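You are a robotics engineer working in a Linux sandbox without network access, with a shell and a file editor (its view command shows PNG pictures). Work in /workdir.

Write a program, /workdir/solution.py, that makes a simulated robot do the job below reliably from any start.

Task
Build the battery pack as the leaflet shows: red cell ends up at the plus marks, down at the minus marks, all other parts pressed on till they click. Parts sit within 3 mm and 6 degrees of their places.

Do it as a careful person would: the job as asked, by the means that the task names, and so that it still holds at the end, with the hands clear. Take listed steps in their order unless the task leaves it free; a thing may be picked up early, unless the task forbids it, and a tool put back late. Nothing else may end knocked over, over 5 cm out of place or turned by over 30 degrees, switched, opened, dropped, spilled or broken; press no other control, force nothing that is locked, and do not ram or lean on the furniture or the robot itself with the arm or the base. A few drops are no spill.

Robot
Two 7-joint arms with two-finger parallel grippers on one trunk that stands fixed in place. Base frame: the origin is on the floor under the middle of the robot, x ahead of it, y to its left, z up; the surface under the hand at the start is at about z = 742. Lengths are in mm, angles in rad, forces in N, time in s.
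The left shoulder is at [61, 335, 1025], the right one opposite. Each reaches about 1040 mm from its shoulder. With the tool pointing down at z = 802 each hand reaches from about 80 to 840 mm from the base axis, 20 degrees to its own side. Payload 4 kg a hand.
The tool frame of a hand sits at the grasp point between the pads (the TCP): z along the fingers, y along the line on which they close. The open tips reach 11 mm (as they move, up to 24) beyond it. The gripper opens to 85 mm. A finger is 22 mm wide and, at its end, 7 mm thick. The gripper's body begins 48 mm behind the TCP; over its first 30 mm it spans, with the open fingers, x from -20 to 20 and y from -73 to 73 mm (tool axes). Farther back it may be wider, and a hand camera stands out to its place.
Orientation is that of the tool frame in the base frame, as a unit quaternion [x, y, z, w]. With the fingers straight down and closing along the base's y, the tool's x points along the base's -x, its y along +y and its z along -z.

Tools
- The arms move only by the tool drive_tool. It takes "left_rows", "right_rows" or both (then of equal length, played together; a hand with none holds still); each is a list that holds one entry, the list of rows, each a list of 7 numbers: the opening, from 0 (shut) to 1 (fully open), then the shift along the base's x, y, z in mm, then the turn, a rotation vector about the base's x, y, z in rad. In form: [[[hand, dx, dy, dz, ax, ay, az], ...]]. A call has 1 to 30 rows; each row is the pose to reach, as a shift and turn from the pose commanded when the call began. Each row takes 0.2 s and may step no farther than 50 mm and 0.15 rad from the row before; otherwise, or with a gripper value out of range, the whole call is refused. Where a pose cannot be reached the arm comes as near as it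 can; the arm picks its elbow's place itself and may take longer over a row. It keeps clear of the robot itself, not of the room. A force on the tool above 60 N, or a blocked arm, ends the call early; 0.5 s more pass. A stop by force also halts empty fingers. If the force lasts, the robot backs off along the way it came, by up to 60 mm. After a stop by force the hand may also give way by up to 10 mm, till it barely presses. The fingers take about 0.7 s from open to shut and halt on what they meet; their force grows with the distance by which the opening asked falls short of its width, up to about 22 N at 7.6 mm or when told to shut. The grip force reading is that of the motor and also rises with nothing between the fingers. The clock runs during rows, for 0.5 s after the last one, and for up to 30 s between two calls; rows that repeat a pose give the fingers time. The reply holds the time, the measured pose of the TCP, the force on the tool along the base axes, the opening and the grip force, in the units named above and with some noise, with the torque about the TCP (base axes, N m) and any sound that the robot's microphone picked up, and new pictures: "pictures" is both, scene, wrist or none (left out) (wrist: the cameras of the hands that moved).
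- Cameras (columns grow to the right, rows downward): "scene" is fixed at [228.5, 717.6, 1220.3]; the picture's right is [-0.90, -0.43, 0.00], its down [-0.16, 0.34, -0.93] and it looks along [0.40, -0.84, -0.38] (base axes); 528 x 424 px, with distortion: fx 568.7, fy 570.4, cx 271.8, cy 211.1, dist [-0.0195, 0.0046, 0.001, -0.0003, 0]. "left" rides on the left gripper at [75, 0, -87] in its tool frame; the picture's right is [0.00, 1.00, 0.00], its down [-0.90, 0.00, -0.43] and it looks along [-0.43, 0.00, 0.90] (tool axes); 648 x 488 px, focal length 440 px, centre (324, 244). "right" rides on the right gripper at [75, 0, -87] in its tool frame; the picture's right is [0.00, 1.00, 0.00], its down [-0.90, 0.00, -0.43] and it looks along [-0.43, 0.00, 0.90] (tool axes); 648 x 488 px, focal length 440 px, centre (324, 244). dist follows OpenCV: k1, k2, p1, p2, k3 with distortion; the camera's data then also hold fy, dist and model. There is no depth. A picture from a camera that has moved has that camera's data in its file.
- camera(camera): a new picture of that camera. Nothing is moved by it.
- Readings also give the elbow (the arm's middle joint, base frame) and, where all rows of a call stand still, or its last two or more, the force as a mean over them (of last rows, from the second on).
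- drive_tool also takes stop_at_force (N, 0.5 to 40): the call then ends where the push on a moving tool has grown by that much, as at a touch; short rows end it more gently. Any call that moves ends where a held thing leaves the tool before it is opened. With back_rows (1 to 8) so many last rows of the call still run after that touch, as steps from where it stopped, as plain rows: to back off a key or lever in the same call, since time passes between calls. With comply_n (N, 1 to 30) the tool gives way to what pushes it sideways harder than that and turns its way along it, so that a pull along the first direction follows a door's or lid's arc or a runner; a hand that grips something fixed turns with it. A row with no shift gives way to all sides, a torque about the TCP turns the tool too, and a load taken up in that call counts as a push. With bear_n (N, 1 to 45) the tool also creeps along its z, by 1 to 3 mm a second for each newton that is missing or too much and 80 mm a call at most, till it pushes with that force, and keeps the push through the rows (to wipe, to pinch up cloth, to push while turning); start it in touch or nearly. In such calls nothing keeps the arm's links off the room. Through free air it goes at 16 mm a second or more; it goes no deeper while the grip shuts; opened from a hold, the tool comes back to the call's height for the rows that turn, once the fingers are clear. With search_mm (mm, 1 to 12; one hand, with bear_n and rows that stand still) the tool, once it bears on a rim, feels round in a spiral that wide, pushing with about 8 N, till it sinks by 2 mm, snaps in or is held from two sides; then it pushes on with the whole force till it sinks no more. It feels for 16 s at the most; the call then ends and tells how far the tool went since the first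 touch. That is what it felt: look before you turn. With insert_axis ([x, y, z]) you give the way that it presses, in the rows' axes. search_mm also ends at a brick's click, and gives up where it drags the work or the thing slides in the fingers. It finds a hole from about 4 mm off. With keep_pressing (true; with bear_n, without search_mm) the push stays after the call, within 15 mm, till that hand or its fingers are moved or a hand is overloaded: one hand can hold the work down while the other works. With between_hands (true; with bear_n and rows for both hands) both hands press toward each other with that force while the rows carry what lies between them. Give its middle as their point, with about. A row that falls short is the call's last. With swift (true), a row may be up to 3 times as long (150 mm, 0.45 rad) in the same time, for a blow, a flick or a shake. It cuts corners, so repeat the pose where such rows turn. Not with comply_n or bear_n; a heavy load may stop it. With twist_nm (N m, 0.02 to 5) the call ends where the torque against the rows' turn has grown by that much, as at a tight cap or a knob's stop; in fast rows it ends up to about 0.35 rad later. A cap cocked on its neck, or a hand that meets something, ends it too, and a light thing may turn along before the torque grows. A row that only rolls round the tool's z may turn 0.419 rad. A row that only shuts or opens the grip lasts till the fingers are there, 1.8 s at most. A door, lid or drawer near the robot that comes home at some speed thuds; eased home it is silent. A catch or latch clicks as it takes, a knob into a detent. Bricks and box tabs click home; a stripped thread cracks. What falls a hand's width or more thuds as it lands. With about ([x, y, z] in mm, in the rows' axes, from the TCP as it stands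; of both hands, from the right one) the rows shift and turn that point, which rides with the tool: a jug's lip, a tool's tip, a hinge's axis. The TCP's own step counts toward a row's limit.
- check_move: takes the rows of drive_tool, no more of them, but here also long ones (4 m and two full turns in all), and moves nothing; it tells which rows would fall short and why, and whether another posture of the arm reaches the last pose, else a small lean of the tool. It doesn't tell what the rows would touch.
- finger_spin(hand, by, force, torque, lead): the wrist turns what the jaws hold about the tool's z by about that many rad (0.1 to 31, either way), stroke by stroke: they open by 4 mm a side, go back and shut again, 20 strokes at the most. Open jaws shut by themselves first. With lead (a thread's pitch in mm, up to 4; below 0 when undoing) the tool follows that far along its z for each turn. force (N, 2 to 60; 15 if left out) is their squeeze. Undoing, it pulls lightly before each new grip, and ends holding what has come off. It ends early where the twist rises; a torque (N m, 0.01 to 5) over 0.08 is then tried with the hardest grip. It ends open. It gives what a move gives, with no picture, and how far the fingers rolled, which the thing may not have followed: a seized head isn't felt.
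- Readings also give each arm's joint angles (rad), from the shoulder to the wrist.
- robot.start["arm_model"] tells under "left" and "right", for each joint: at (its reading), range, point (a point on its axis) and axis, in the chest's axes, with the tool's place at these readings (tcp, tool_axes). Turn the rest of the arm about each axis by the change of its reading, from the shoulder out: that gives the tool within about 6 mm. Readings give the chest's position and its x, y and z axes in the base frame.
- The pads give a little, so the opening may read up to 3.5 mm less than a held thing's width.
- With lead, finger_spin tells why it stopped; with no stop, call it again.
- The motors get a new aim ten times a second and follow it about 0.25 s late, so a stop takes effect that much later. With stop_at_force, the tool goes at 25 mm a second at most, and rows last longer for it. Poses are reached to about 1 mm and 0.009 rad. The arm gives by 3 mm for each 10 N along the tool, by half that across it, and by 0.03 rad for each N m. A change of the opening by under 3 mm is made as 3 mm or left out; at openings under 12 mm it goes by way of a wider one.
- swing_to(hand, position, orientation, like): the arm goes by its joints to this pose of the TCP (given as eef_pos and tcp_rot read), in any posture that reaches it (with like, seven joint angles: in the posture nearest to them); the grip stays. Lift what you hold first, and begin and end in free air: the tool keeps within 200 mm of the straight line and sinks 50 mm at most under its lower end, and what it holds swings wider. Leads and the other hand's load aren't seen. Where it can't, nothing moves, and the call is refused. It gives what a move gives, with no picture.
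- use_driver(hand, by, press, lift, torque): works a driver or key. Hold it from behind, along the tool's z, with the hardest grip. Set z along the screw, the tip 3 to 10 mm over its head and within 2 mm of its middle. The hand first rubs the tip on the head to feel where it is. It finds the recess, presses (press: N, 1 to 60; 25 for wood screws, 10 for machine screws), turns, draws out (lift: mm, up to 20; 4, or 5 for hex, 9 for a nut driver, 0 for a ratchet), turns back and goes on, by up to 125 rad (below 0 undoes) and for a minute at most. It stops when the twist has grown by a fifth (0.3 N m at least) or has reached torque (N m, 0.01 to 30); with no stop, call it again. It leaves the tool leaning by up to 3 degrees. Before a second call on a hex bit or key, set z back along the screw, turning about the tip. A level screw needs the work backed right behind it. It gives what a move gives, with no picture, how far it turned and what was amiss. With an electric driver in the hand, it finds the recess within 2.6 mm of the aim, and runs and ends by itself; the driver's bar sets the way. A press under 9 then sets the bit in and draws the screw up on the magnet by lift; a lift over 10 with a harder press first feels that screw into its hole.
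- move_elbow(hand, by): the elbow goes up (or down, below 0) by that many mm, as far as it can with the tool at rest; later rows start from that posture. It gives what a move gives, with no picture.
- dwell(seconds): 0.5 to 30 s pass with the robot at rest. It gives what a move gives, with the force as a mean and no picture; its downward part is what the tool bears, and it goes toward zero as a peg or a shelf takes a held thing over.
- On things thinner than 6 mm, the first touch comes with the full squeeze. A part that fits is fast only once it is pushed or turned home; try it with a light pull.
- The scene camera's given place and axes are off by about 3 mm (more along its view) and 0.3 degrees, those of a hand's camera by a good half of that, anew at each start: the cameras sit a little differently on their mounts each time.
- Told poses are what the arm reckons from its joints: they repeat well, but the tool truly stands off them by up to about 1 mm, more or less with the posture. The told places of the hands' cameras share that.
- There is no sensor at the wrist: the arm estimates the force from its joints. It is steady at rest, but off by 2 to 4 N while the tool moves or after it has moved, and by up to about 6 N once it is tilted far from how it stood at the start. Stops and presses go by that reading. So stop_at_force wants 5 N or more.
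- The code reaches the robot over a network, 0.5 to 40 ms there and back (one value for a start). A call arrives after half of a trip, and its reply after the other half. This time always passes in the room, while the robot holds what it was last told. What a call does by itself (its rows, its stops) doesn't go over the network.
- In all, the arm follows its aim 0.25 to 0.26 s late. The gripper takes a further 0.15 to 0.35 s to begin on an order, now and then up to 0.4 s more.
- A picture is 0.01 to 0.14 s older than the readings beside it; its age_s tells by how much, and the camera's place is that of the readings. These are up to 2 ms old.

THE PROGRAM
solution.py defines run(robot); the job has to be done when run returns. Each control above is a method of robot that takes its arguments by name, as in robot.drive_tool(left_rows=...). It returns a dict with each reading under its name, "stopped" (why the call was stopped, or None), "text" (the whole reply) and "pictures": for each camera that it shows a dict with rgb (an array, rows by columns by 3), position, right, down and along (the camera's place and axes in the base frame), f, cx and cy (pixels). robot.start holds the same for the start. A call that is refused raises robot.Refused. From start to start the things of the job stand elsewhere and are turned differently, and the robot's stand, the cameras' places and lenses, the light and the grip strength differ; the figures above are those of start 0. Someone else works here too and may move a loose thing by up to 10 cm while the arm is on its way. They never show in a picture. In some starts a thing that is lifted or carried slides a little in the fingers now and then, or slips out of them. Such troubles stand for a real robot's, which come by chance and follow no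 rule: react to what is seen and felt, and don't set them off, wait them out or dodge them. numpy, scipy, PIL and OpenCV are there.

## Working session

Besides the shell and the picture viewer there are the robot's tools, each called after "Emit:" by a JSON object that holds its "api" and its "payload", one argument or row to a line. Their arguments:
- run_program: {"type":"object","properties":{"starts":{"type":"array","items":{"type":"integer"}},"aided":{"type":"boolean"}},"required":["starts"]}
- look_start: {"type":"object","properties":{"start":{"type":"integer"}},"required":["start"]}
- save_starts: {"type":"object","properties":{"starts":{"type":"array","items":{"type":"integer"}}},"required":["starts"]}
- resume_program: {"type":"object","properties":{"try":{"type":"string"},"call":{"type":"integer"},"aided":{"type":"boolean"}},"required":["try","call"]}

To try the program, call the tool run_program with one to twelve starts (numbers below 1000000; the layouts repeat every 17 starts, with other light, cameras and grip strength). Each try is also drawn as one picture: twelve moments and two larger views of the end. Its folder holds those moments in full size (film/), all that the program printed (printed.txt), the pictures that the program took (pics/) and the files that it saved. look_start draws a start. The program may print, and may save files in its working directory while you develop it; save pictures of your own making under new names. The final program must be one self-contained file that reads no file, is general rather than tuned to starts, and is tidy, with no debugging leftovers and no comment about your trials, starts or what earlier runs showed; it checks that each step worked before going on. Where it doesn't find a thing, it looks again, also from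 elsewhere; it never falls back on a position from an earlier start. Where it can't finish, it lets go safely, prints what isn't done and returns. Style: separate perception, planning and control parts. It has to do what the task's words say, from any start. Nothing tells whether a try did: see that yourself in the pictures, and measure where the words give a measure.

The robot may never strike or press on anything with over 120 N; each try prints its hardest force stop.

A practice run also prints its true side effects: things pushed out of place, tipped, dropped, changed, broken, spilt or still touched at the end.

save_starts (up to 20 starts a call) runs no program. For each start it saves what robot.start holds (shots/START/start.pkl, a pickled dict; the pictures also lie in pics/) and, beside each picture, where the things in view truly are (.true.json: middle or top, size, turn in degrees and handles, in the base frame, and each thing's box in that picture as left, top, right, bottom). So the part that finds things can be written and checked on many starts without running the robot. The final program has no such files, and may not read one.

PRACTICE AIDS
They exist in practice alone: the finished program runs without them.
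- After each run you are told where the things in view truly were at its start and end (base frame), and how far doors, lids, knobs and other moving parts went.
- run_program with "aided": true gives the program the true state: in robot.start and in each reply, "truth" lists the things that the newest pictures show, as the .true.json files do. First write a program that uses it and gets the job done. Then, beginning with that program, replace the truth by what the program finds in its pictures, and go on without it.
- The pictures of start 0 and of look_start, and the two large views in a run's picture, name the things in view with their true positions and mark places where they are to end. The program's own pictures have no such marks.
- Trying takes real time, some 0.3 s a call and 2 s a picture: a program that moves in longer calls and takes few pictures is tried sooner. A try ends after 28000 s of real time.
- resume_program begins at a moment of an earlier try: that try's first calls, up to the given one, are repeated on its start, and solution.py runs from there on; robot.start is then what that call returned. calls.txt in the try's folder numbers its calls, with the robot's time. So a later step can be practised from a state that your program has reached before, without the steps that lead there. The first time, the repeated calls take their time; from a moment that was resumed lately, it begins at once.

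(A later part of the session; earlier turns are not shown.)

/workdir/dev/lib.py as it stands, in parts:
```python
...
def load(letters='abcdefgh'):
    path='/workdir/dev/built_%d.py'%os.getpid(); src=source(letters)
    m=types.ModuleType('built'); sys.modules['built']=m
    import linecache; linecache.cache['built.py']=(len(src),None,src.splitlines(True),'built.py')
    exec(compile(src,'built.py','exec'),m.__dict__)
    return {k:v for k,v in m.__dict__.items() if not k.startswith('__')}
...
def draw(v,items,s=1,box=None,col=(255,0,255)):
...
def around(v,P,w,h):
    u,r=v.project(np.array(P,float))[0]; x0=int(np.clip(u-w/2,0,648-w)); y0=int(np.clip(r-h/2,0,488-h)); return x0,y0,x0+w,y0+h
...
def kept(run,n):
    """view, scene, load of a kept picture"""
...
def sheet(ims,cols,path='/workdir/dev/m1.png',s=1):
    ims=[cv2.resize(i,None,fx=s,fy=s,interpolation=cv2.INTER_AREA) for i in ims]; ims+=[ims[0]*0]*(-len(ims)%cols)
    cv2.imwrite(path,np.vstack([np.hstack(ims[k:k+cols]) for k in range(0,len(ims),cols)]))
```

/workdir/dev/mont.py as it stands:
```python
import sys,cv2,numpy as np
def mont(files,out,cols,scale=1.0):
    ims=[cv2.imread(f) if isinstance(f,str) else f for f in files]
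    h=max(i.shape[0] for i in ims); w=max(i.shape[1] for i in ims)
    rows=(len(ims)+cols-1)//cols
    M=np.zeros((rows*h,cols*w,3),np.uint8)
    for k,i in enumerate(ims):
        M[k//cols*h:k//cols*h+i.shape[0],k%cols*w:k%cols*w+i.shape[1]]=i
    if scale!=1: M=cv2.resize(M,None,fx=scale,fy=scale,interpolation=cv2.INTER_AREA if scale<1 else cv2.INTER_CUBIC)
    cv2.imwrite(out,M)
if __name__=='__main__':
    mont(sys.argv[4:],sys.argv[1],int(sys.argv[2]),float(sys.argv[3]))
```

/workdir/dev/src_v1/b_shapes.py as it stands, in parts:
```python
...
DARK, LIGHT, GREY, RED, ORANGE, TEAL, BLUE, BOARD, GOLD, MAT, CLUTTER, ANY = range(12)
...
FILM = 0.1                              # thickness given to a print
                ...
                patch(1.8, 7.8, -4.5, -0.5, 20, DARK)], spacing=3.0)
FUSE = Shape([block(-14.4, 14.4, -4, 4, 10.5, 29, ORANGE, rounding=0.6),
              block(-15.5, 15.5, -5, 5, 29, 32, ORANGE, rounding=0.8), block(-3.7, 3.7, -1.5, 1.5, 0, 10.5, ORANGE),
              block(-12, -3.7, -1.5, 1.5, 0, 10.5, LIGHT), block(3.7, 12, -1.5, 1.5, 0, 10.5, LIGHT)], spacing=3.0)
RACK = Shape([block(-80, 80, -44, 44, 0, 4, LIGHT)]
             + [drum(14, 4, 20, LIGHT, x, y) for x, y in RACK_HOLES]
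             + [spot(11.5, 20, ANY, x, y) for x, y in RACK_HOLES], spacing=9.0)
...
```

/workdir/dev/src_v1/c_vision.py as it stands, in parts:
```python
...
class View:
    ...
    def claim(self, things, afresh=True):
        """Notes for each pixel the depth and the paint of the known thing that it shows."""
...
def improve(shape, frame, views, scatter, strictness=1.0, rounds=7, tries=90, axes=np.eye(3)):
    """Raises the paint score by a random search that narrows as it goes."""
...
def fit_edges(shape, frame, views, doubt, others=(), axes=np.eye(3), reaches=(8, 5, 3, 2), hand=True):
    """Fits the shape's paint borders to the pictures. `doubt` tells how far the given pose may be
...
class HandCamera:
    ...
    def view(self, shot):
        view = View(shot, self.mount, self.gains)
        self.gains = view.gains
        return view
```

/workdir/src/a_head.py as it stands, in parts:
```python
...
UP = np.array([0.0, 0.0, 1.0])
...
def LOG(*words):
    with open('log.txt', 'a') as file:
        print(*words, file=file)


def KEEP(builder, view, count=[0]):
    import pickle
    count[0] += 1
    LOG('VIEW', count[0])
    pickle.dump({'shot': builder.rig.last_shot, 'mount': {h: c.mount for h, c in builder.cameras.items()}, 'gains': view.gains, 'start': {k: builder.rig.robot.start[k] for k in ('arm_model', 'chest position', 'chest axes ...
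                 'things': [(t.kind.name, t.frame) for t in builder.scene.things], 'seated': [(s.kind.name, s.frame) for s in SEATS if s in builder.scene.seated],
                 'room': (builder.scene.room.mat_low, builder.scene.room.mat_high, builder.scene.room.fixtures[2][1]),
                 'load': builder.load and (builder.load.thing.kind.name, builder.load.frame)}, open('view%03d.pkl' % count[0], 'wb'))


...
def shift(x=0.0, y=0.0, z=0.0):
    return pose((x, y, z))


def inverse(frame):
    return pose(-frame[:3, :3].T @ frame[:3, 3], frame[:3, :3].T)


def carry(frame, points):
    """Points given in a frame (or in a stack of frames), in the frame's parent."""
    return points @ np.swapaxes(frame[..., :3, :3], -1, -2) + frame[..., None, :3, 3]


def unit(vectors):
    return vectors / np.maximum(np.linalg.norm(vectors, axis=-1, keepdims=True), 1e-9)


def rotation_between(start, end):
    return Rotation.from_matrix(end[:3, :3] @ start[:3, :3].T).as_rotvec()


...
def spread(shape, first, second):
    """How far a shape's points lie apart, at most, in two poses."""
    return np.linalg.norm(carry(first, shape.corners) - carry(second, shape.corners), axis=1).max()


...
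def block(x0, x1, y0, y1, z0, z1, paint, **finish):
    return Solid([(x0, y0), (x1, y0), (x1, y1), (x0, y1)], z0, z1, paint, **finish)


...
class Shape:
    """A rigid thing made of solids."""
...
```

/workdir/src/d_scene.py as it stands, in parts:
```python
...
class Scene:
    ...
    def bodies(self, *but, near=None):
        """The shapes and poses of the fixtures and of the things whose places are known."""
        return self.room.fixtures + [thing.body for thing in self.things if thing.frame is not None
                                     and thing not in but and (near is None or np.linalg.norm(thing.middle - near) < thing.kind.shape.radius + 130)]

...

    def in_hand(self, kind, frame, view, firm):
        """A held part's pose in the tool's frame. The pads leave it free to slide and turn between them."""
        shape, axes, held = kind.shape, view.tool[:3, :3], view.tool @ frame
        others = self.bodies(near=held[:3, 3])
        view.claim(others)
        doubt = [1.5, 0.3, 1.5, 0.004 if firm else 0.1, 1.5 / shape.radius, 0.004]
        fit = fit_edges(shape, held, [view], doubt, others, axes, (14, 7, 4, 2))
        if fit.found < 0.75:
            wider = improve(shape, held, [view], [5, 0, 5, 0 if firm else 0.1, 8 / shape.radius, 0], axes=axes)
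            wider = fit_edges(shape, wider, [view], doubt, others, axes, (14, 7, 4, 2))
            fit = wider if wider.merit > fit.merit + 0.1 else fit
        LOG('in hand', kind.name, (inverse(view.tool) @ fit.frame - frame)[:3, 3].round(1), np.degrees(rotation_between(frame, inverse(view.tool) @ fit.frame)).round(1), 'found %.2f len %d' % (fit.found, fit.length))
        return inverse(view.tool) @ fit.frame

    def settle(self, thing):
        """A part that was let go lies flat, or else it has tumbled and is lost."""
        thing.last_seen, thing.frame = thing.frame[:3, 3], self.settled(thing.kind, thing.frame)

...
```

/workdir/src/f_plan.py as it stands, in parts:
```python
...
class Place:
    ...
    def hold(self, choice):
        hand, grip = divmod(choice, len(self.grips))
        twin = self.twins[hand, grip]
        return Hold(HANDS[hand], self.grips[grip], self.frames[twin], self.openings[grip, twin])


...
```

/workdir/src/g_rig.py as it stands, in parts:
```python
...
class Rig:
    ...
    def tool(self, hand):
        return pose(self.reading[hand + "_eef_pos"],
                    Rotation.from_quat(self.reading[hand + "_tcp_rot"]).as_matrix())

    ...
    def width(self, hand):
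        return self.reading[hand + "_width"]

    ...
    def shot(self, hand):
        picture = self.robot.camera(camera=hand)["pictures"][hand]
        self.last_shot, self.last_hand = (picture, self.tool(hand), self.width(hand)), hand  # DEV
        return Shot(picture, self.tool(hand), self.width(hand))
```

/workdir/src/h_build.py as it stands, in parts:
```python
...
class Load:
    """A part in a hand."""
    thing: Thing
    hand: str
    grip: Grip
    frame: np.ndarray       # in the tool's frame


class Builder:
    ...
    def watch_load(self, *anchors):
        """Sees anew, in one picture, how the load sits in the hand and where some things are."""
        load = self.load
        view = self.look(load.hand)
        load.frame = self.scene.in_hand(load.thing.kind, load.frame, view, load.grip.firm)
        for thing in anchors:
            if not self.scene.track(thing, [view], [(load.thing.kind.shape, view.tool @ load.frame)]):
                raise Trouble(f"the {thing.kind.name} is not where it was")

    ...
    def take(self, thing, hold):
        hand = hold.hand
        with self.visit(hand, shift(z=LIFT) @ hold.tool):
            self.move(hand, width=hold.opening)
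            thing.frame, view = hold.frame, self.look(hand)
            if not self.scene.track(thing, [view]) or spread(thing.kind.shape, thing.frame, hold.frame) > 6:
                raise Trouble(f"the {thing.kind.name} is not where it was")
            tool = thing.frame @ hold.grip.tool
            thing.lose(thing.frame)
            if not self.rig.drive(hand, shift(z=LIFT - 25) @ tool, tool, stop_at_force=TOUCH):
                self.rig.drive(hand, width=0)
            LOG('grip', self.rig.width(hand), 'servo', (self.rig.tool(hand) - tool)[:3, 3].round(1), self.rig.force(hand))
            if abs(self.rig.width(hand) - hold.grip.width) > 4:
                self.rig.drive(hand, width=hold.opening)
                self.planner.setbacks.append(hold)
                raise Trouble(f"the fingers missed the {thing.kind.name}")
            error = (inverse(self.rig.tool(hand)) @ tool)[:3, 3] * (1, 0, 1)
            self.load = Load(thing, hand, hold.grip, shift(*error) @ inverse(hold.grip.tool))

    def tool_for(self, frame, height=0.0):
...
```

View /workdir/dev/m1.png

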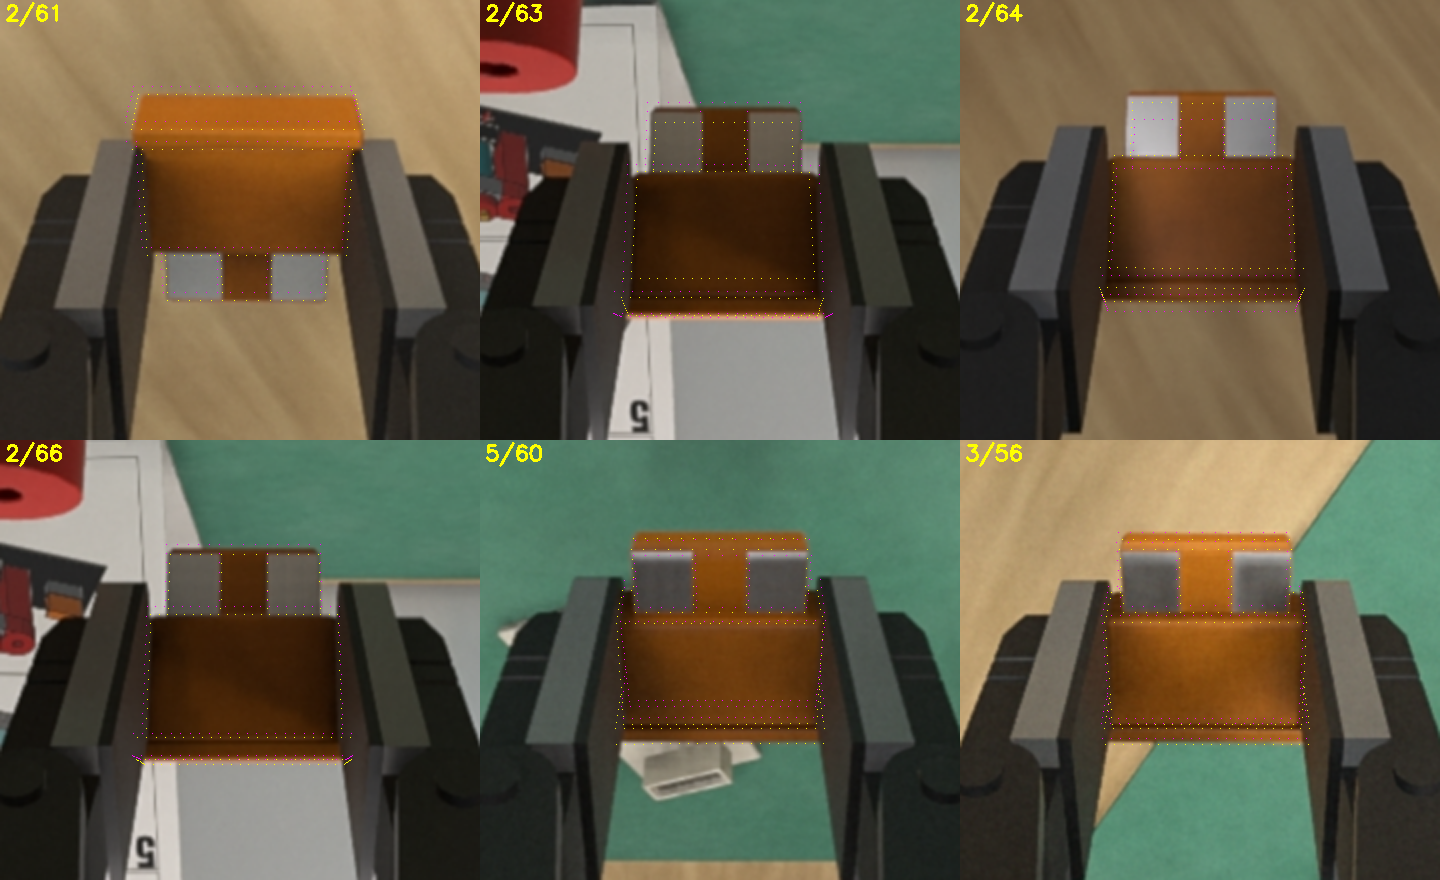

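```bash
cd /workdir && cat > dev/ih.py <<'E'
"""in-hand fits from the grasp frame over all kept views: deviation of the part's lowest point"""
from lib import *
import collections
sys.modules['built'].LOG=lambda *a:None
R=collections.defaultdict(list); only=sys.argv[2:] 
for run in sorted(glob.glob(f'/workdir/runs/{sys.argv[1]}*')):
    run=run.split('/')[-1]; anchor=None
    for n in range(1,len(glob.glob(f'/workdir/runs/{run}/view*.pkl'))+1):
        D=pickle.load(open(f'/workdir/runs/{run}/view{n:03d}.pkl','rb'))
        if not D['load']: anchor=None; continue
        if anchor is None: anchor=D['load'][1]
        if only and D['load'][0] not in only: continue
        v,sc,ld=kept(run,n); k=ld[0]; sh=k.shape
        held=v.tool@anchor; others=sc.bodies(near=held[:3,3]); v.claim(others)
        doubt=[1.5,0.3,1.5,0.004,1.5/sh.radius,0.004]
        f=fit_edges(sh,held,[v],doubt,others,v.tool[:3,:3],(14,7,4,2))
        up=np.sign(held[2,2]) if abs(held[2,2])>.9 else 0
        if not up: continue
        tip=np.array([0,0,sh.corners[:,2].min() if up>0 else sh.corners[:,2].max()])
        d=carry(f.frame,tip[None])[0]-carry(held,tip[None])[0]
        x=unit(np.cross(v.tool[:3,1],UP))*-1
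        row=[d@x,d@v.tool[:3,1],d[2],np.degrees(rotation_between(held,f.frame)@v.tool[:3,1]),f.found]
        R[k.name+('+' if up>0 else '-')].append(row)
        if only: print(run,n,np.array(row))
for k,r in R.items(): print(k,len(r),'mean',np.mean(r,0),'sd',np.std(r,0))
E
python dev/ih.py 022; python dev/ih.py 022 fuse
```

```text
cell+ 50 mean [0.53 0.08 0.25 0.48 0.81] sd [0.54 0.23 0.43 0.38 0.08]
cell- 43 mean [ 0.75  0.09  0.77 -0.08  0.78] sd [0.85 0.3  0.51 0.55 0.09]
holder+ 12 mean [-0.2  -0.05 -0.41  0.08  0.81] sd [0.33 0.36 0.56 0.19 0.06]
link+ 37 mean [0.85 0.13 0.66 1.25 0.92] sd [0.77 0.43 0.82 0.37 0.03]
cap+ 14 mean [ 0.4   0.06  0.75 -1.08  0.63] sd [0.81 0.37 0.54 1.77 0.06]
module+ 12 mean [-0.46  0.07  0.35 -0.33  0.59] sd [0.47 0.43 0.36 1.18 0.1 ]
fuse+ 19 mean [ 0.17  0.11 -0.86  1.6   0.74] sd [2.02 0.22 1.23 2.51 0.13]
022_start1 58 [ 0.5  -0.07 -1.39 -1.31  0.68]
022_start1 59 [ 1.94 -0.02 -0.72  0.15  0.85]
022_start2 63 [-0.27  0.28  0.74  2.63  0.38]
022_start2 66 [-4.25  0.14  0.46 -1.54  0.73]
022_start2 67 [-4.03  0.16  0.29 -1.66  0.84]
022_start3 58 [ 0.57  0.26 -1.95  1.43  0.75]
022_start3 59 [ 0.67  0.14 -1.54 -0.97  0.78]
022_start5 62 [ 1.19 -0.14 -1.37  2.57  0.68]
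022_start5 63 [ 1.19 -0.22 -1.58  2.61  0.69]
022_start6 59 [ 1.99  0.37 -2.15  4.51  0.73]
022_start6 60 [ 1.64  0.36 -2.29  2.45  0.74]
022_start6 61 [ 1.96  0.19 -1.68 -0.31  0.63]
022_start6 62 [ 1.71 -0.01 -2.26  1.94  0.75]
022_start6 63 [ 1.43  0.12 -1.99  1.99  0.74]
022_start6 66 [ 2.32 -0.29 -1.01  8.29  0.97]
022_start6 67 [-2.34 -0.25 -1.46 -1.48  0.98]
022_start8 66 [-2.01  0.23  0.83  3.09  0.8 ]
022_start8 67 [1.16 0.4  1.4  4.63 0.76]
022_start8 68 [-2.06  0.39  1.26  1.44  0.58]
fuse+ 19 mean [ 0.17  0.11 -0.86  1.6   0.74] sd [2.02 0.22 1.23 2.51 0.13]
```

```bash
cd /workdir && python - <<'E'
import re
p='src/b_shapes.py'; s=open(p).read()
old=s[s.index('FUSE = Shape('):s.index('RACK = Shape(')]
new='''FUSE = Shape([block(-14.4, 14.4, -4, 4, 10.5, 29, ORANGE, rounding=0.6),
              block(-15.5, 15.5, -5, 5, 29, 32, ORANGE, rounding=0.8), block(-12, 12, -1.5, 1.5, 0, 10.5, ORANGE, rounding=0.3),
              *(block(x, x + 8.1, y, y + FILM, 0.7, 10.5, ANY, is_print=True)
                for x in (-11.8, 3.7) for y in (-1.5 - FILM, 1.5))], spacing=3.0)
'''
open(p,'w').write(s.replace(old,new))
E
cat > dev/f1.py <<'E'
from lib import *
ims=[]
for s,n in ((2,61),(2,63),(2,67),(6,60),(5,60),(8,67)):
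    v,sc,ld=kept(f'022_start{s}',n)
    f=sc.in_hand(ld[0],ld[1],v,True)
    box=around(v,v.tool[:3,3]+v.tool[:3,2]*19,140,150)
    v.rgb=v.rgb**0.6
    a=draw(v,[(ld[0].shape,v.tool@f)],3.5,box,col=(0,255,255))
    cv2.putText(a,f'{s}/{n}',(5,20),0,.7,(0,255,255),2); ims.append(a)
sheet(ims,3)
E
python dev/f1.py; python dev/ih.py 022 fuse
```

```text
in hand fuse [-1.4  0.6 -0.4] [-0.1 -1.5  0.2] found 0.71 len 477
in hand fuse [-1.8  0.3  1.7] [ 0.1 -0.6 -0.1] found 0.49 len 449
in hand fuse [ 0.3 -0.1  0.4] [ 0.1  3.4 -0.1] found 0.66 len 444
in hand fuse [-0.1  0.   0.4] [ 0.  -0.5 -0. ] found 0.86 len 514
in hand fuse [-0.  -0.4  1.7] [ -0.  -13.5   0. ] found 0.77 len 478
in hand fuse [ 1.8  0.2 -2.6] [ 0.1  3.8 -0.1] found 0.80 len 503
022_start1 58 [ 2.71 -0.09 -1.32  2.72  0.75]
022_start1 59 [ 2.27 -0.02 -0.68  0.58  0.74]
022_start2 63 [-2.49  0.3   0.05 -0.56  0.49]
022_start2 66 [-2.22  0.1   0.05  3.45  0.78]
022_start2 67 [-2.25  0.11 -0.07  3.11  0.71]
022_start3 58 [ 2.04  0.28 -1.93  4.51  0.77]
022_start3 59 [ 1.88  0.18 -1.5   0.41  0.64]
022_start5 62 [ 1.41 -0.13 -1.41  3.33  0.67]
022_start5 63 [ 1.46 -0.22 -1.63  3.42  0.8 ]
022_start6 59 [ 1.7   0.37 -2.16  2.76  0.84]
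022_start6 60 [ 1.74  0.37 -2.33  2.93  0.87]
022_start6 61 [ 3.1   0.19 -1.77  2.15  0.82]
022_start6 62 [ 2.4  -0.02 -2.36  5.07  0.89]
022_start6 63 [ 1.7   0.11 -2.15  3.86  0.82]
022_start6 66 [ 2.32 -0.29 -1.01  8.29  0.97]
022_start6 67 [-2.34 -0.25 -1.46 -1.48  0.98]
022_start8 66 [-1.31  0.22  0.75  4.99  0.85]
022_start8 67 [1.38 0.42 1.38 5.02 0.73]
022_start8 68 [-0.67  0.39  0.97  5.33  0.56]
fuse+ 19 mean [ 0.78  0.11 -0.98  3.15  0.77] sd [1.89 0.22 1.14 2.24 0.12]
```

View /workdir/dev/m1.png

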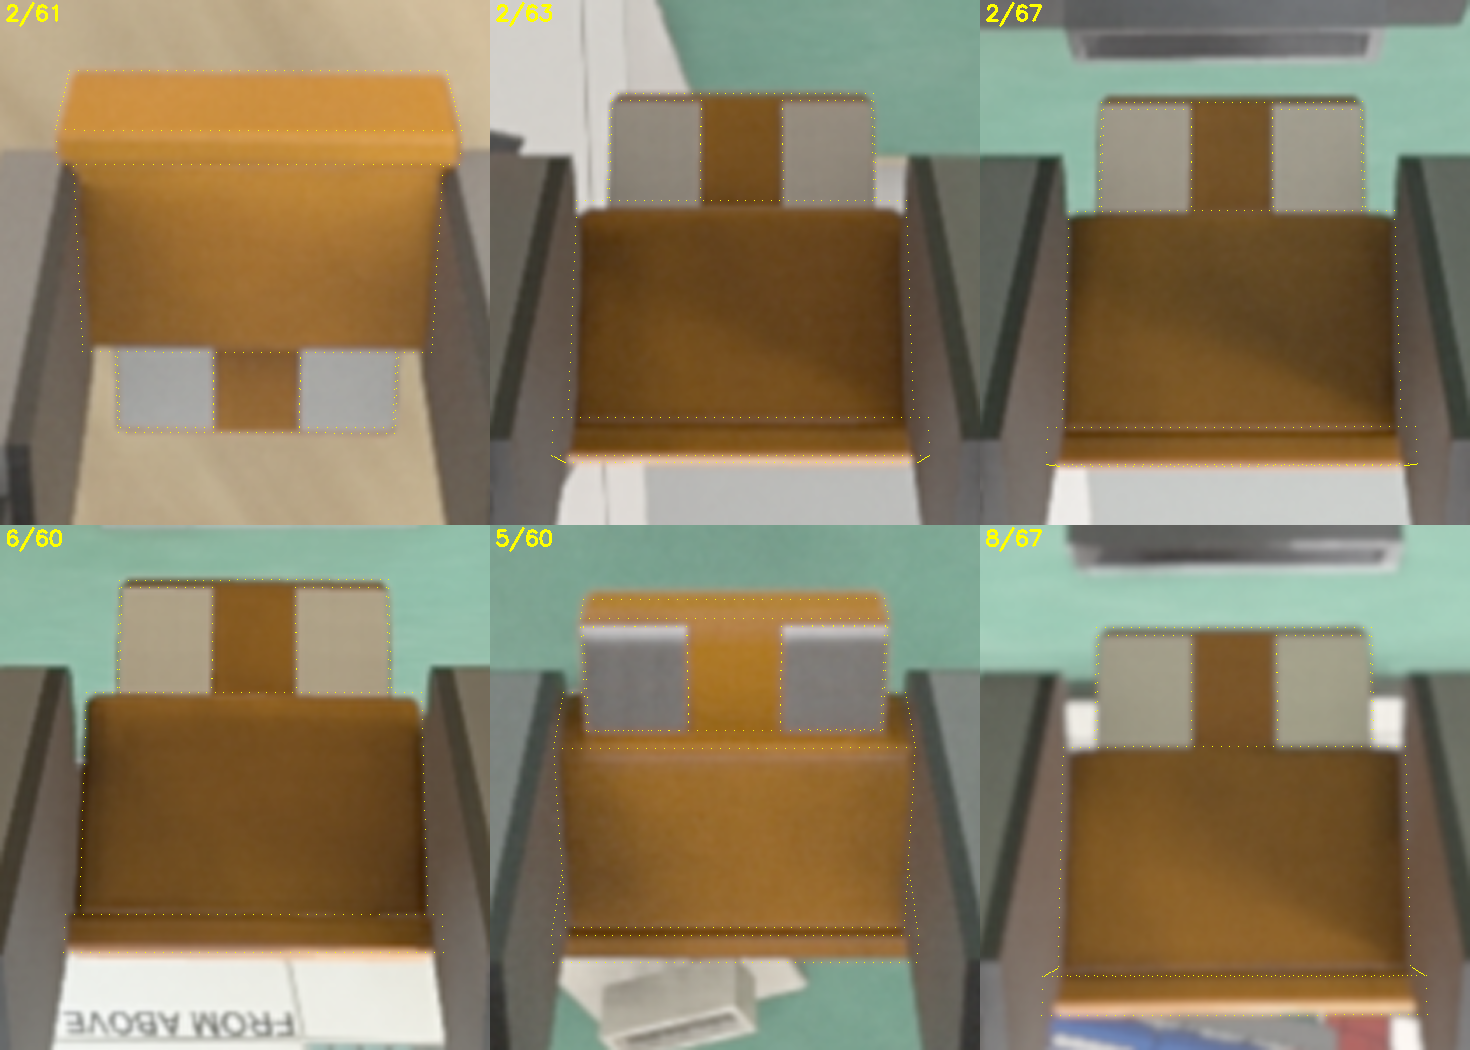

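```bash
cd /workdir && sed -i 's/doubt=\[1.5,0.3,1.5,0.004,1.5\/sh.radius,0.004\]/q=float(os.environ["Q"]); doubt=[q,0.3,q,0.004,q\/sh.radius,0.004]/' dev/ih.py; (Q=0.3 python dev/ih.py 022 > /tmp/a.txt; Q=0.3 python dev/ih.py 022 fuse cap >> /tmp/a.txt) & (Q=0.15 python dev/ih.py 022 > /tmp/b.txt;  Q=0.15 python dev/ih.py 022 fuse cap >> /tmp/b.txt); wait; Q=1.5 python dev/ih.py 022 fuse cap > /tmp/c.txt; head -7 /tmp/a.txt; head -7 /tmp/b.txt; paste <(tail -n +8 /tmp/a.txt) <(tail -n +8 /tmp/b.txt | cut -d' ' -f3-) <(cut -d' ' -f3- /tmp/c.txt) | head -33
```

```text
cell+ 50 mean [0.15 0.08 0.07 0.16 0.78] sd [0.19 0.25 0.24 0.27 0.11]
cell- 43 mean [ 0.15  0.09  0.01 -0.03  0.73] sd [0.29 0.27 0.23 0.32 0.08]
holder+ 12 mean [-0.08 -0.05 -0.27  0.05  0.79] sd [0.2  0.35 0.27 0.06 0.07]
link+ 37 mean [0.08 0.15 0.02 0.05 0.89] sd [0.47 0.43 0.28 0.24 0.06]
cap+ 14 mean [-0.    0.06  0.02 -0.14  0.6 ] sd [0.24 0.36 0.24 0.3  0.06]
module+ 12 mean [-0.34  0.07  0.29 -0.09  0.59] sd [0.41 0.47 0.27 0.21 0.09]
fuse+ 19 mean [ 0.05  0.11 -0.81  0.27  0.56] sd [0.49 0.19 1.1  0.6  0.13]
cell+ 50 mean [0.02 0.08 0.04 0.04 0.73] sd [0.06 0.26 0.11 0.18 0.13]
cell- 43 mean [ 0.03  0.08 -0.   -0.02  0.66] sd [0.05 0.26 0.12 0.21 0.14]
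holder+ 12 mean [ 0.02 -0.07 -0.07  0.01  0.75] sd [0.16 0.34 0.11 0.02 0.07]
link+ 37 mean [ 0.    0.15  0.01 -0.    0.83] sd [0.17 0.43 0.12 0.08 0.13]
cap+ 14 mean [0.   0.09 0.01 0.02 0.57] sd [0.13 0.35 0.16 0.11 0.09]
module+ 12 mean [-0.15  0.05  0.12 -0.01  0.53] sd [0.24 0.44 0.15 0.09 0.16]
fuse+ 19 mean [ 0.    0.11  0.01 -0.01  0.32] sd [0.04 0.18 0.17 0.06 0.08]
022_start1 46 [ 0.33  0.11 -0.28 -0.01  0.52]	[ 0.17  0.16 -0.18 -0.11  0.56]	[1.5  0.06 0.88 0.35 0.61]
022_start1 47 [ 0.23 -0.02 -0.16  0.15  0.64]	[ 0.13 -0.02 -0.12 -0.02  0.61]	[ 1.8  -0.05  1.36  0.96  0.73]
022_start1 48 [-0.01  0.    0.01 -0.28  0.54]	[-0.03  0.06  0.03 -0.01  0.53]	[-0.16  0.01  0.86 -3.48  0.59]
022_start1 49 [-0.4   0.08  0.22 -0.15  0.57]	[-0.12  0.11  0.08  0.05  0.52]	[-1.48  0.02  0.49 -4.89  0.61]
022_start1 58 [ 0.36 -0.08 -1.36 -0.15  0.59]	[ 0.03 -0.09 -0.02  0.01  0.35]	[ 2.71 -0.09 -1.32  2.72  0.75]
022_start1 59 [ 0.22  0.03 -0.86 -0.12  0.67]	[ 0.09  0.03 -0.42  0.11  0.35]	[ 2.27 -0.02 -0.68  0.58  0.74]
022_start2 53 [ 0.21  0.42 -0.06  0.24  0.65]	[ 0.1   0.41 -0.07  0.04  0.65]	[ 0.    0.41 -0.39  0.66  0.67]
022_start2 54 [ 0.25  0.38 -0.11  0.2   0.75]	[ 0.13  0.38 -0.11 -0.02  0.75]	[0.87 0.37 0.39 0.71 0.76]
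022_start2 63 [-0.23  0.27  0.53 -0.18  0.26]	[ 0.03  0.25 -0.22  0.08  0.35]	[-2.49  0.3   0.05 -0.56  0.49]
022_start2 66 [-0.21  0.04  0.41 -0.15  0.32]	[-0.01  0.03  0.03 -0.01  0.36]	[-2.22  0.1   0.05  3.45  0.78]
022_start2 67 [-0.    0.03 -0.03  0.01  0.4 ]	[ 0.    0.02 -0.02  0.01  0.39]	[-2.25  0.11 -0.07  3.11  0.71]
022_start3 48 [-0.08  0.62  0.09 -0.37  0.58]	[ 0.01  0.61  0.01 -0.02  0.59]	[-0.14  0.69  0.57 -2.09  0.62]
022_start3 49 [ 0.09  0.53 -0.12 -0.38  0.6 ]	[ 0.05  0.54 -0.09 -0.11  0.53]	[ 0.62  0.59  0.53 -1.29  0.57]
022_start3 58 [ 0.45  0.22 -1.66  0.04  0.62]	[ 0.02  0.21 -0.    0.01  0.36]	[ 2.04  0.28 -1.93  4.51  0.77]
022_start3 59 [ 0.24  0.13 -1.42  0.26  0.56]	[ 0.02  0.13 -0.    0.    0.27]	[ 1.88  0.18 -1.5   0.41  0.64]
022_start5 52 [-0.28 -0.4   0.35 -0.09  0.58]	[-0.16 -0.38  0.25  0.2   0.54]	[-0.56 -0.39  0.71 -1.93  0.61]
022_start5 53 [-0.28 -0.46  0.46  0.23  0.57]	[-0.2  -0.44  0.29  0.25  0.5 ]	[ 0.76 -0.44  1.58  0.68  0.6 ]
022_start5 62 [ 0.35 -0.11 -1.24  0.28  0.47]	[ 0.01 -0.12 -0.01  0.    0.28]	[ 1.41 -0.13 -1.41  3.33  0.67]
022_start5 63 [ 0.42 -0.2  -1.57  0.63  0.68]	[ 0.01 -0.22 -0.01  0.01  0.3 ]	[ 1.46 -0.22 -1.63  3.42  0.8 ]
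022_start6 51 [ 0.14 -0.25 -0.29 -0.72  0.56]	[ 0.07 -0.14 -0.12 -0.08  0.4 ]	[ 0.19 -0.3   0.43 -3.18  0.57]
022_start6 52 [ 0.27 -0.54 -0.33 -0.65  0.6 ]	[ 0.15 -0.55 -0.21 -0.11  0.5 ]	[ 0.74 -0.51  0.2  -1.16  0.59]
022_start6 59 [ 0.51  0.39 -1.86 -0.03  0.49]	[ 0.02  0.39 -0.    0.    0.27]	[ 1.7   0.37 -2.16  2.76  0.84]
022_start6 60 [ 0.49  0.36 -2.25  0.76  0.72]	[ 0.02  0.36  0.   -0.    0.28]	[ 1.74  0.37 -2.33  2.93  0.87]
022_start6 61 [ 0.26  0.19 -1.87  0.02  0.54]	[ 0.02  0.17 -0.    0.    0.25]	[ 3.1   0.19 -1.77  2.15  0.82]
022_start6 62 [ 0.46 -0.02 -2.23  0.7   0.63]	[ 0.02 -0.05 -0.   -0.    0.27]	[ 2.4  -0.02 -2.36  5.07  0.89]
022_start6 63 [ 0.35  0.13 -1.96  0.75  0.65]	[ 0.02  0.12 -0.    0.    0.27]	[ 1.7   0.11 -2.15  3.86  0.82]
022_start6 66 [-0.96 -0.23 -0.49  2.3   0.68]	[-0.06 -0.12 -0.01 -0.02  0.42]	[ 2.32 -0.29 -1.01  8.29  0.97]
022_start6 67 [-1.37 -0.05 -0.16  0.69  0.6 ]	[-0.02  0.02  0.01  0.01  0.13]	[-2.34 -0.25 -1.46 -1.48  0.98]
022_start8 56 [-0.29  0.39  0.22 -0.13  0.57]	[-0.17  0.39  0.17  0.07  0.61]	[ 0.73  0.4   1.33 -0.06  0.61]
022_start8 57 [-0.21  0.07  0.27  0.02  0.66]	[-0.11  0.06  0.16  0.18  0.7 ]	[ 0.72  0.01  1.54 -0.36  0.67]
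022_start8 66 [-0.21  0.22  0.71 -0.24  0.55]	[-0.1   0.22  0.45 -0.17  0.48]	[-1.31  0.22  0.75  4.99  0.85]
022_start8 67 [-0.11  0.39  1.36 -0.31  0.68]	[-0.03  0.39  0.18 -0.06  0.21]	[1.38 0.42 1.38 5.02 0.73]
022_start8 68 [-0.1   0.35  0.49 -0.18  0.43]	[-0.04  0.35  0.31 -0.12  0.41]	[-0.67  0.39  0.97  5.33  0.56]
```

```bash
cd /workdir && python - <<'E'
s=open('dev/ih.py').read()
s=s.replace('''        q=float(os.environ["Q"]); doubt=[q,0.3,q,0.004,q/sh.radius,0.004]
        f=fit_edges(sh,held,[v],doubt,others,v.tool[:3,:3],(14,7,4,2))
''','''        q=float(os.environ["Q"]); doubt=[1.5,0.3,q,0.004,q/sh.radius,0.004]
        y=v.tool[:3,1]; side=unit(np.cross(y,carry(held,sh.centre[None])[0]-v.eye)); axes=np.c_[side,y,np.cross(side,y)]
        f=fit_edges(sh,held,[v],doubt,others,axes,(14,7,4,2))
        g=fit_edges(sh,held,[v],[1.5,0.3,1.5,0.004,1.5/sh.radius,0.004],others,axes,(14,7,4,2))
''').replace('f.found]','f.found,g.found-f.found]')
open('dev/ih.py','w').write(s)
E
(Q=0.3 python dev/ih.py 022 > /tmp/a.txt; Q=0.3 python dev/ih.py 022 fuse cap >> /tmp/a.txt) & (Q=0.5 python dev/ih.py 022 > /tmp/b.txt;  Q=0.5 python dev/ih.py 022 fuse cap >> /tmp/b.txt); wait; head -7 /tmp/a.txt; head -7 /tmp/b.txt; paste <(tail -n +8 /tmp/a.txt) <(tail -n +8 /tmp/b.txt | cut -d' ' -f3-)  | head -33 | cut -c10-
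```

```text
cell+ 50 mean [0.22 0.08 0.08 0.24 0.8  0.02] sd [0.39 0.25 0.37 0.21 0.09 0.03]
cell- 43 mean [ 0.25  0.08 -0.    0.05  0.74  0.04] sd [0.57 0.27 0.28 0.26 0.08 0.06]
holder+ 12 mean [-0.11 -0.05 -0.25  0.06  0.79  0.02] sd [0.27 0.35 0.28 0.05 0.07 0.03]
link+ 37 mean [ 0.11  0.15 -0.01  0.07  0.89  0.03] sd [0.56 0.43 0.32 0.22 0.05 0.06]
cap+ 14 mean [-0.    0.06  0.02 -0.17  0.6   0.03] sd [0.35 0.36 0.27 0.26 0.05 0.03]
module+ 12 mean [-0.41  0.06  0.3  -0.09  0.6  -0.01] sd [0.44 0.47 0.24 0.2  0.08 0.03]
fuse+ 19 mean [-0.08  0.1  -0.93 -0.    0.65  0.12] sd [0.81 0.19 1.42 0.29 0.16 0.11]
cell+ 50 mean [0.35 0.08 0.1  0.35 0.81 0.01] sd [0.46 0.24 0.37 0.28 0.08 0.02]
cell- 43 mean [ 0.28  0.09  0.15 -0.02  0.77  0.02] sd [0.69 0.27 0.3  0.42 0.08 0.05]
holder+ 12 mean [-0.17 -0.05 -0.37  0.08  0.8   0.  ] sd [0.27 0.36 0.41 0.09 0.06 0.01]
link+ 37 mean [0.22 0.14 0.04 0.29 0.9  0.02] sd [0.6  0.43 0.42 0.39 0.03 0.04]
cap+ 14 mean [-0.01  0.06  0.13 -0.58  0.61  0.02] sd [0.44 0.37 0.26 0.74 0.06 0.03]
module+ 12 mean [-0.42  0.08  0.31 -0.13  0.59 -0.  ] sd [0.46 0.44 0.22 0.38 0.09 0.02]
fuse+ 19 mean [-0.01  0.1  -0.88  0.23  0.68  0.09] sd [0.92 0.2  1.43 0.71 0.15 0.08]
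1 46 [ 0.45  0.12 -0.26  0.17  0.54  0.07]	[ 0.57  0.12 -0.2   0.37  0.55  0.06]
1 47 [ 0.28 -0.02 -0.16  0.16  0.64  0.1 ]	[ 0.43 -0.03 -0.08  0.29  0.65  0.09]
1 48 [ 0.02  0.   -0.01 -0.31  0.54  0.04]	[-0.26  0.03  0.11 -1.65  0.55  0.03]
1 49 [-0.56  0.06  0.26 -0.37  0.54  0.07]	[-0.77  0.07  0.27 -1.51  0.58  0.03]
1 58 [ 0.41 -0.07 -1.57  0.08  0.69  0.06]	[ 0.89 -0.07 -1.56  0.67  0.7   0.04]
1 59 [ 0.26  0.02 -0.95 -0.49  0.67  0.07]	[ 0.43  0.   -0.93 -1.05  0.67  0.06]
2 53 [ 0.24  0.42 -0.05  0.27  0.65  0.02]	[0.35 0.42 0.01 0.47 0.66 0.01]
2 54 [ 0.31  0.37 -0.1   0.26  0.75  0.01]	[ 0.47  0.37 -0.    0.49  0.77 -0.01]
2 63 [-0.12  0.26  0.96  0.16  0.4   0.09]	[-0.06  0.26  1.    0.44  0.4   0.1 ]
2 66 [-0.13  0.04  0.56  0.    0.35  0.43]	[-0.37  0.04  0.51 -0.45  0.57  0.21]
2 67 [-0.01  0.03 -0.   -0.    0.4   0.32]	[-0.39  0.02  0.43 -0.53  0.46  0.25]
3 48 [-0.11  0.62  0.11 -0.45  0.59  0.04]	[-0.24  0.67  0.28 -1.35  0.62  0.  ]
3 49 [ 0.18  0.51 -0.14 -0.22  0.59 -0.02]	[ 0.18  0.53 -0.   -0.72  0.58 -0.02]
3 58 [ 0.52  0.21 -2.11  0.36  0.78 -0.01]	[ 0.78  0.22 -2.11  1.15  0.78 -0.  ]
3 59 [ 0.28  0.14 -1.6  -0.19  0.63  0.01]	[ 0.37  0.14 -1.6  -0.52  0.63  0.01]
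5 52 [-0.42 -0.39  0.41 -0.53  0.59  0.02]	[-0.58 -0.39  0.53 -1.35  0.61  0.01]
5 53 [-0.45 -0.47  0.53 -0.25  0.61 -0.01]	[-0.55 -0.47  0.66 -0.9   0.61 -0.02]
5 62 [ 0.33 -0.14 -1.74  0.1   0.58  0.09]	[ 0.44 -0.14 -1.67  0.68  0.61  0.06]
5 63 [ 0.28 -0.22 -1.88  0.15  0.73  0.07]	[ 0.41 -0.24 -1.84  0.81  0.75  0.05]
6 51 [ 0.31 -0.28 -0.35 -0.4   0.55  0.02]	[ 0.32 -0.3  -0.17 -1.02  0.58 -0.01]
6 52 [ 0.46 -0.54 -0.38 -0.22  0.59 -0.  ]	[ 0.44 -0.54 -0.22 -0.78  0.61 -0.02]
6 59 [ 0.46  0.36 -2.55  0.11  0.71  0.13]	[ 0.56  0.38 -2.49  0.82  0.76  0.08]
6 60 [ 0.3   0.34 -2.63  0.11  0.77  0.1 ]	[ 0.41  0.35 -2.6   0.67  0.79  0.08]
6 61 [ 0.37  0.18 -2.31  0.15  0.82 -0.  ]	[ 0.78  0.18 -2.2   0.92  0.83 -0.01]
6 62 [ 0.33 -0.04 -2.65  0.13  0.76  0.12]	[ 0.52 -0.03 -2.58  0.97  0.87  0.01]
6 63 [ 0.26  0.11 -2.33  0.1   0.69  0.13]	[ 0.41  0.11 -2.28  0.8   0.79  0.03]
6 66 [-2.5  -0.22 -0.59 -0.44  0.88  0.09]	[-2.62 -0.24 -0.72 -0.76  0.91  0.05]
6 67 [-2.23 -0.05 -0.1  -0.83  0.86  0.12]	[-2.27 -0.09 -0.19 -0.99  0.86  0.12]
8 56 [-0.36  0.4   0.21 -0.21  0.56  0.05]	[-0.37  0.39  0.21 -0.25  0.55  0.05]
8 57 [-0.36  0.06  0.28 -0.24  0.61  0.06]	[-0.17  0.05  0.41 -0.14  0.66  0.01]
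8 66 [-0.18  0.23  0.82  0.04  0.59  0.26]	[-0.41  0.23  1.12 -0.3   0.59  0.26]
8 67 [-0.13  0.38  1.56  0.28  0.62  0.11]	[-0.03  0.37  1.56  0.61  0.62  0.11]
8 68 [-0.06  0.37  1.42  0.2   0.38  0.17]	[-0.04  0.37  1.35  0.47  0.37  0.18]
```

```bash
cd /workdir && python - <<'E'
def sub(p,old,new,cnt=1):
    s=open(p).read(); assert s.count(old)>=1,(p,old); open(p,'w').write(s.replace(old,new) if cnt==0 else s.replace(old,new,cnt))
# dev: keep the truth
sub('src/g_rig.py','''        picture = self.robot.camera(camera=hand)["pictures"][hand]
        self.last_shot, self.last_hand = (picture, self.tool(hand), self.width(hand)), hand  # DEV
''','''        reply = self.robot.camera(camera=hand)
        picture = reply["pictures"][hand]
        self.last_shot, self.last_hand, self.truth = (picture, self.tool(hand), self.width(hand)), hand, reply.get('truth')  # DEV
''')
sub('src/a_head.py',"'hand': builder.rig.last_hand,","'hand': builder.rig.last_hand, 'truth': builder.rig.truth,")

# in hand: no drift from look to look
s=open('src/d_scene.py').read()
old=s[s.index('    def in_hand('):s.index('    def settle(self')]
new='''    def in_hand(self, kind, frame, view, firm):
        """A held part's pose in the tool's frame. The pads leave it free to slide and turn between them."""
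        shape, axes, held = kind.shape, view.tool[:3, :3], view.tool @ frame
        others = self.bodies(near=held[:3, 3])
        view.claim(others)
        doubt = [1.5, 0.3, 1.5, 0.004 if firm else 0.1, 1.5 / shape.radius, 0.004]
        fit = fit_edges(shape, held, [view], doubt, others, axes, (14, 7, 4, 2))
        if fit.found < 0.75:
            wider = improve(shape, held, [view], [5, 0, 5, 0 if firm else 0.1, 8 / shape.radius, 0], axes=axes)
            wider = fit_edges(shape, wider, [view], doubt, others, axes, (14, 7, 4, 2))
            fit = wider if wider.merit > max(fit.merit + 0.1, 0.5) else fit
        LOG('in hand', kind.name, (inverse(view.tool) @ fit.frame - frame)[:3, 3].round(1), np.degrees(rotation_between(frame, inverse(view.tool) @ fit.frame)).round(1), 'found %.2f len %d' % (fit.found, fit.length))
        return inverse(view.tool) @ fit.frame

'''
open('src/d_scene.py','w').write(s.replace(old,new))
sub('src/h_build.py','''    frame: np.ndarray       # in the tool's frame
''','''    frame: np.ndarray       # in the tool's frame, as last seen
    taken: np.ndarray       # the same, as it was taken or has slid since
''')
sub('src/h_build.py','''        load.frame = self.scene.in_hand(load.thing.kind, load.frame, view, load.grip.firm)
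''','''        load.frame = self.scene.in_hand(load.thing.kind, load.taken, view, load.grip.firm)
        if spread(load.thing.kind.shape, load.frame, load.taken) > 4.5:
            load.taken = load.frame
''')
sub('src/h_build.py','''            self.load = Load(thing, hand, hold.grip, shift(*error) @ inverse(hold.grip.tool))
''','''            frame = shift(*error) @ inverse(hold.grip.tool)
            self.load = Load(thing, hand, hold.grip, frame, frame)
''')
E
python - <<'E'
import json,glob
f=glob.glob('/workdir/shots/0/pics/*.true.json')[0]; d=json.load(open(f)); print(str(d)[:700])
E
```

```text
{'time_s': 0.0, 'things': [{'name': 'battery pack base', 'centre': [569.0, -111.0, 783.0], 'size': [358.0, 68.0, 83.0], 'yaw': -89.0, 'tilt': 0, 'foot_top_z': [742.0, 825.0], 'box': [236, 207, 349, 326]}, {'name': 'teal battery cell', 'centre': [371.0, 68.0, 775.0], 'size': [21.0, 21.0, 70.0], 'yaw': 99.0, 'tilt': 0, 'foot_top_z': [740.0, 810.0], 'box': [374, 310, 393, 362]}, {'name': 'teal battery cell', 'centre': [494.0, 126.0, 777.0], 'size': [21.0, 21.0, 70.0], 'yaw': 106.0, 'tilt': 0, 'foot_top_z': [742.0, 812.0], 'box': [275, 309, 291, 361]}, {'name': 'teal battery cell', 'centre': [593.0, 167.0, 781.0], 'size': [21.0, 21.0, 70.0], 'yaw': -90.0, 'tilt': 180, 'foot_top_z': [746.0, 816.0
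```

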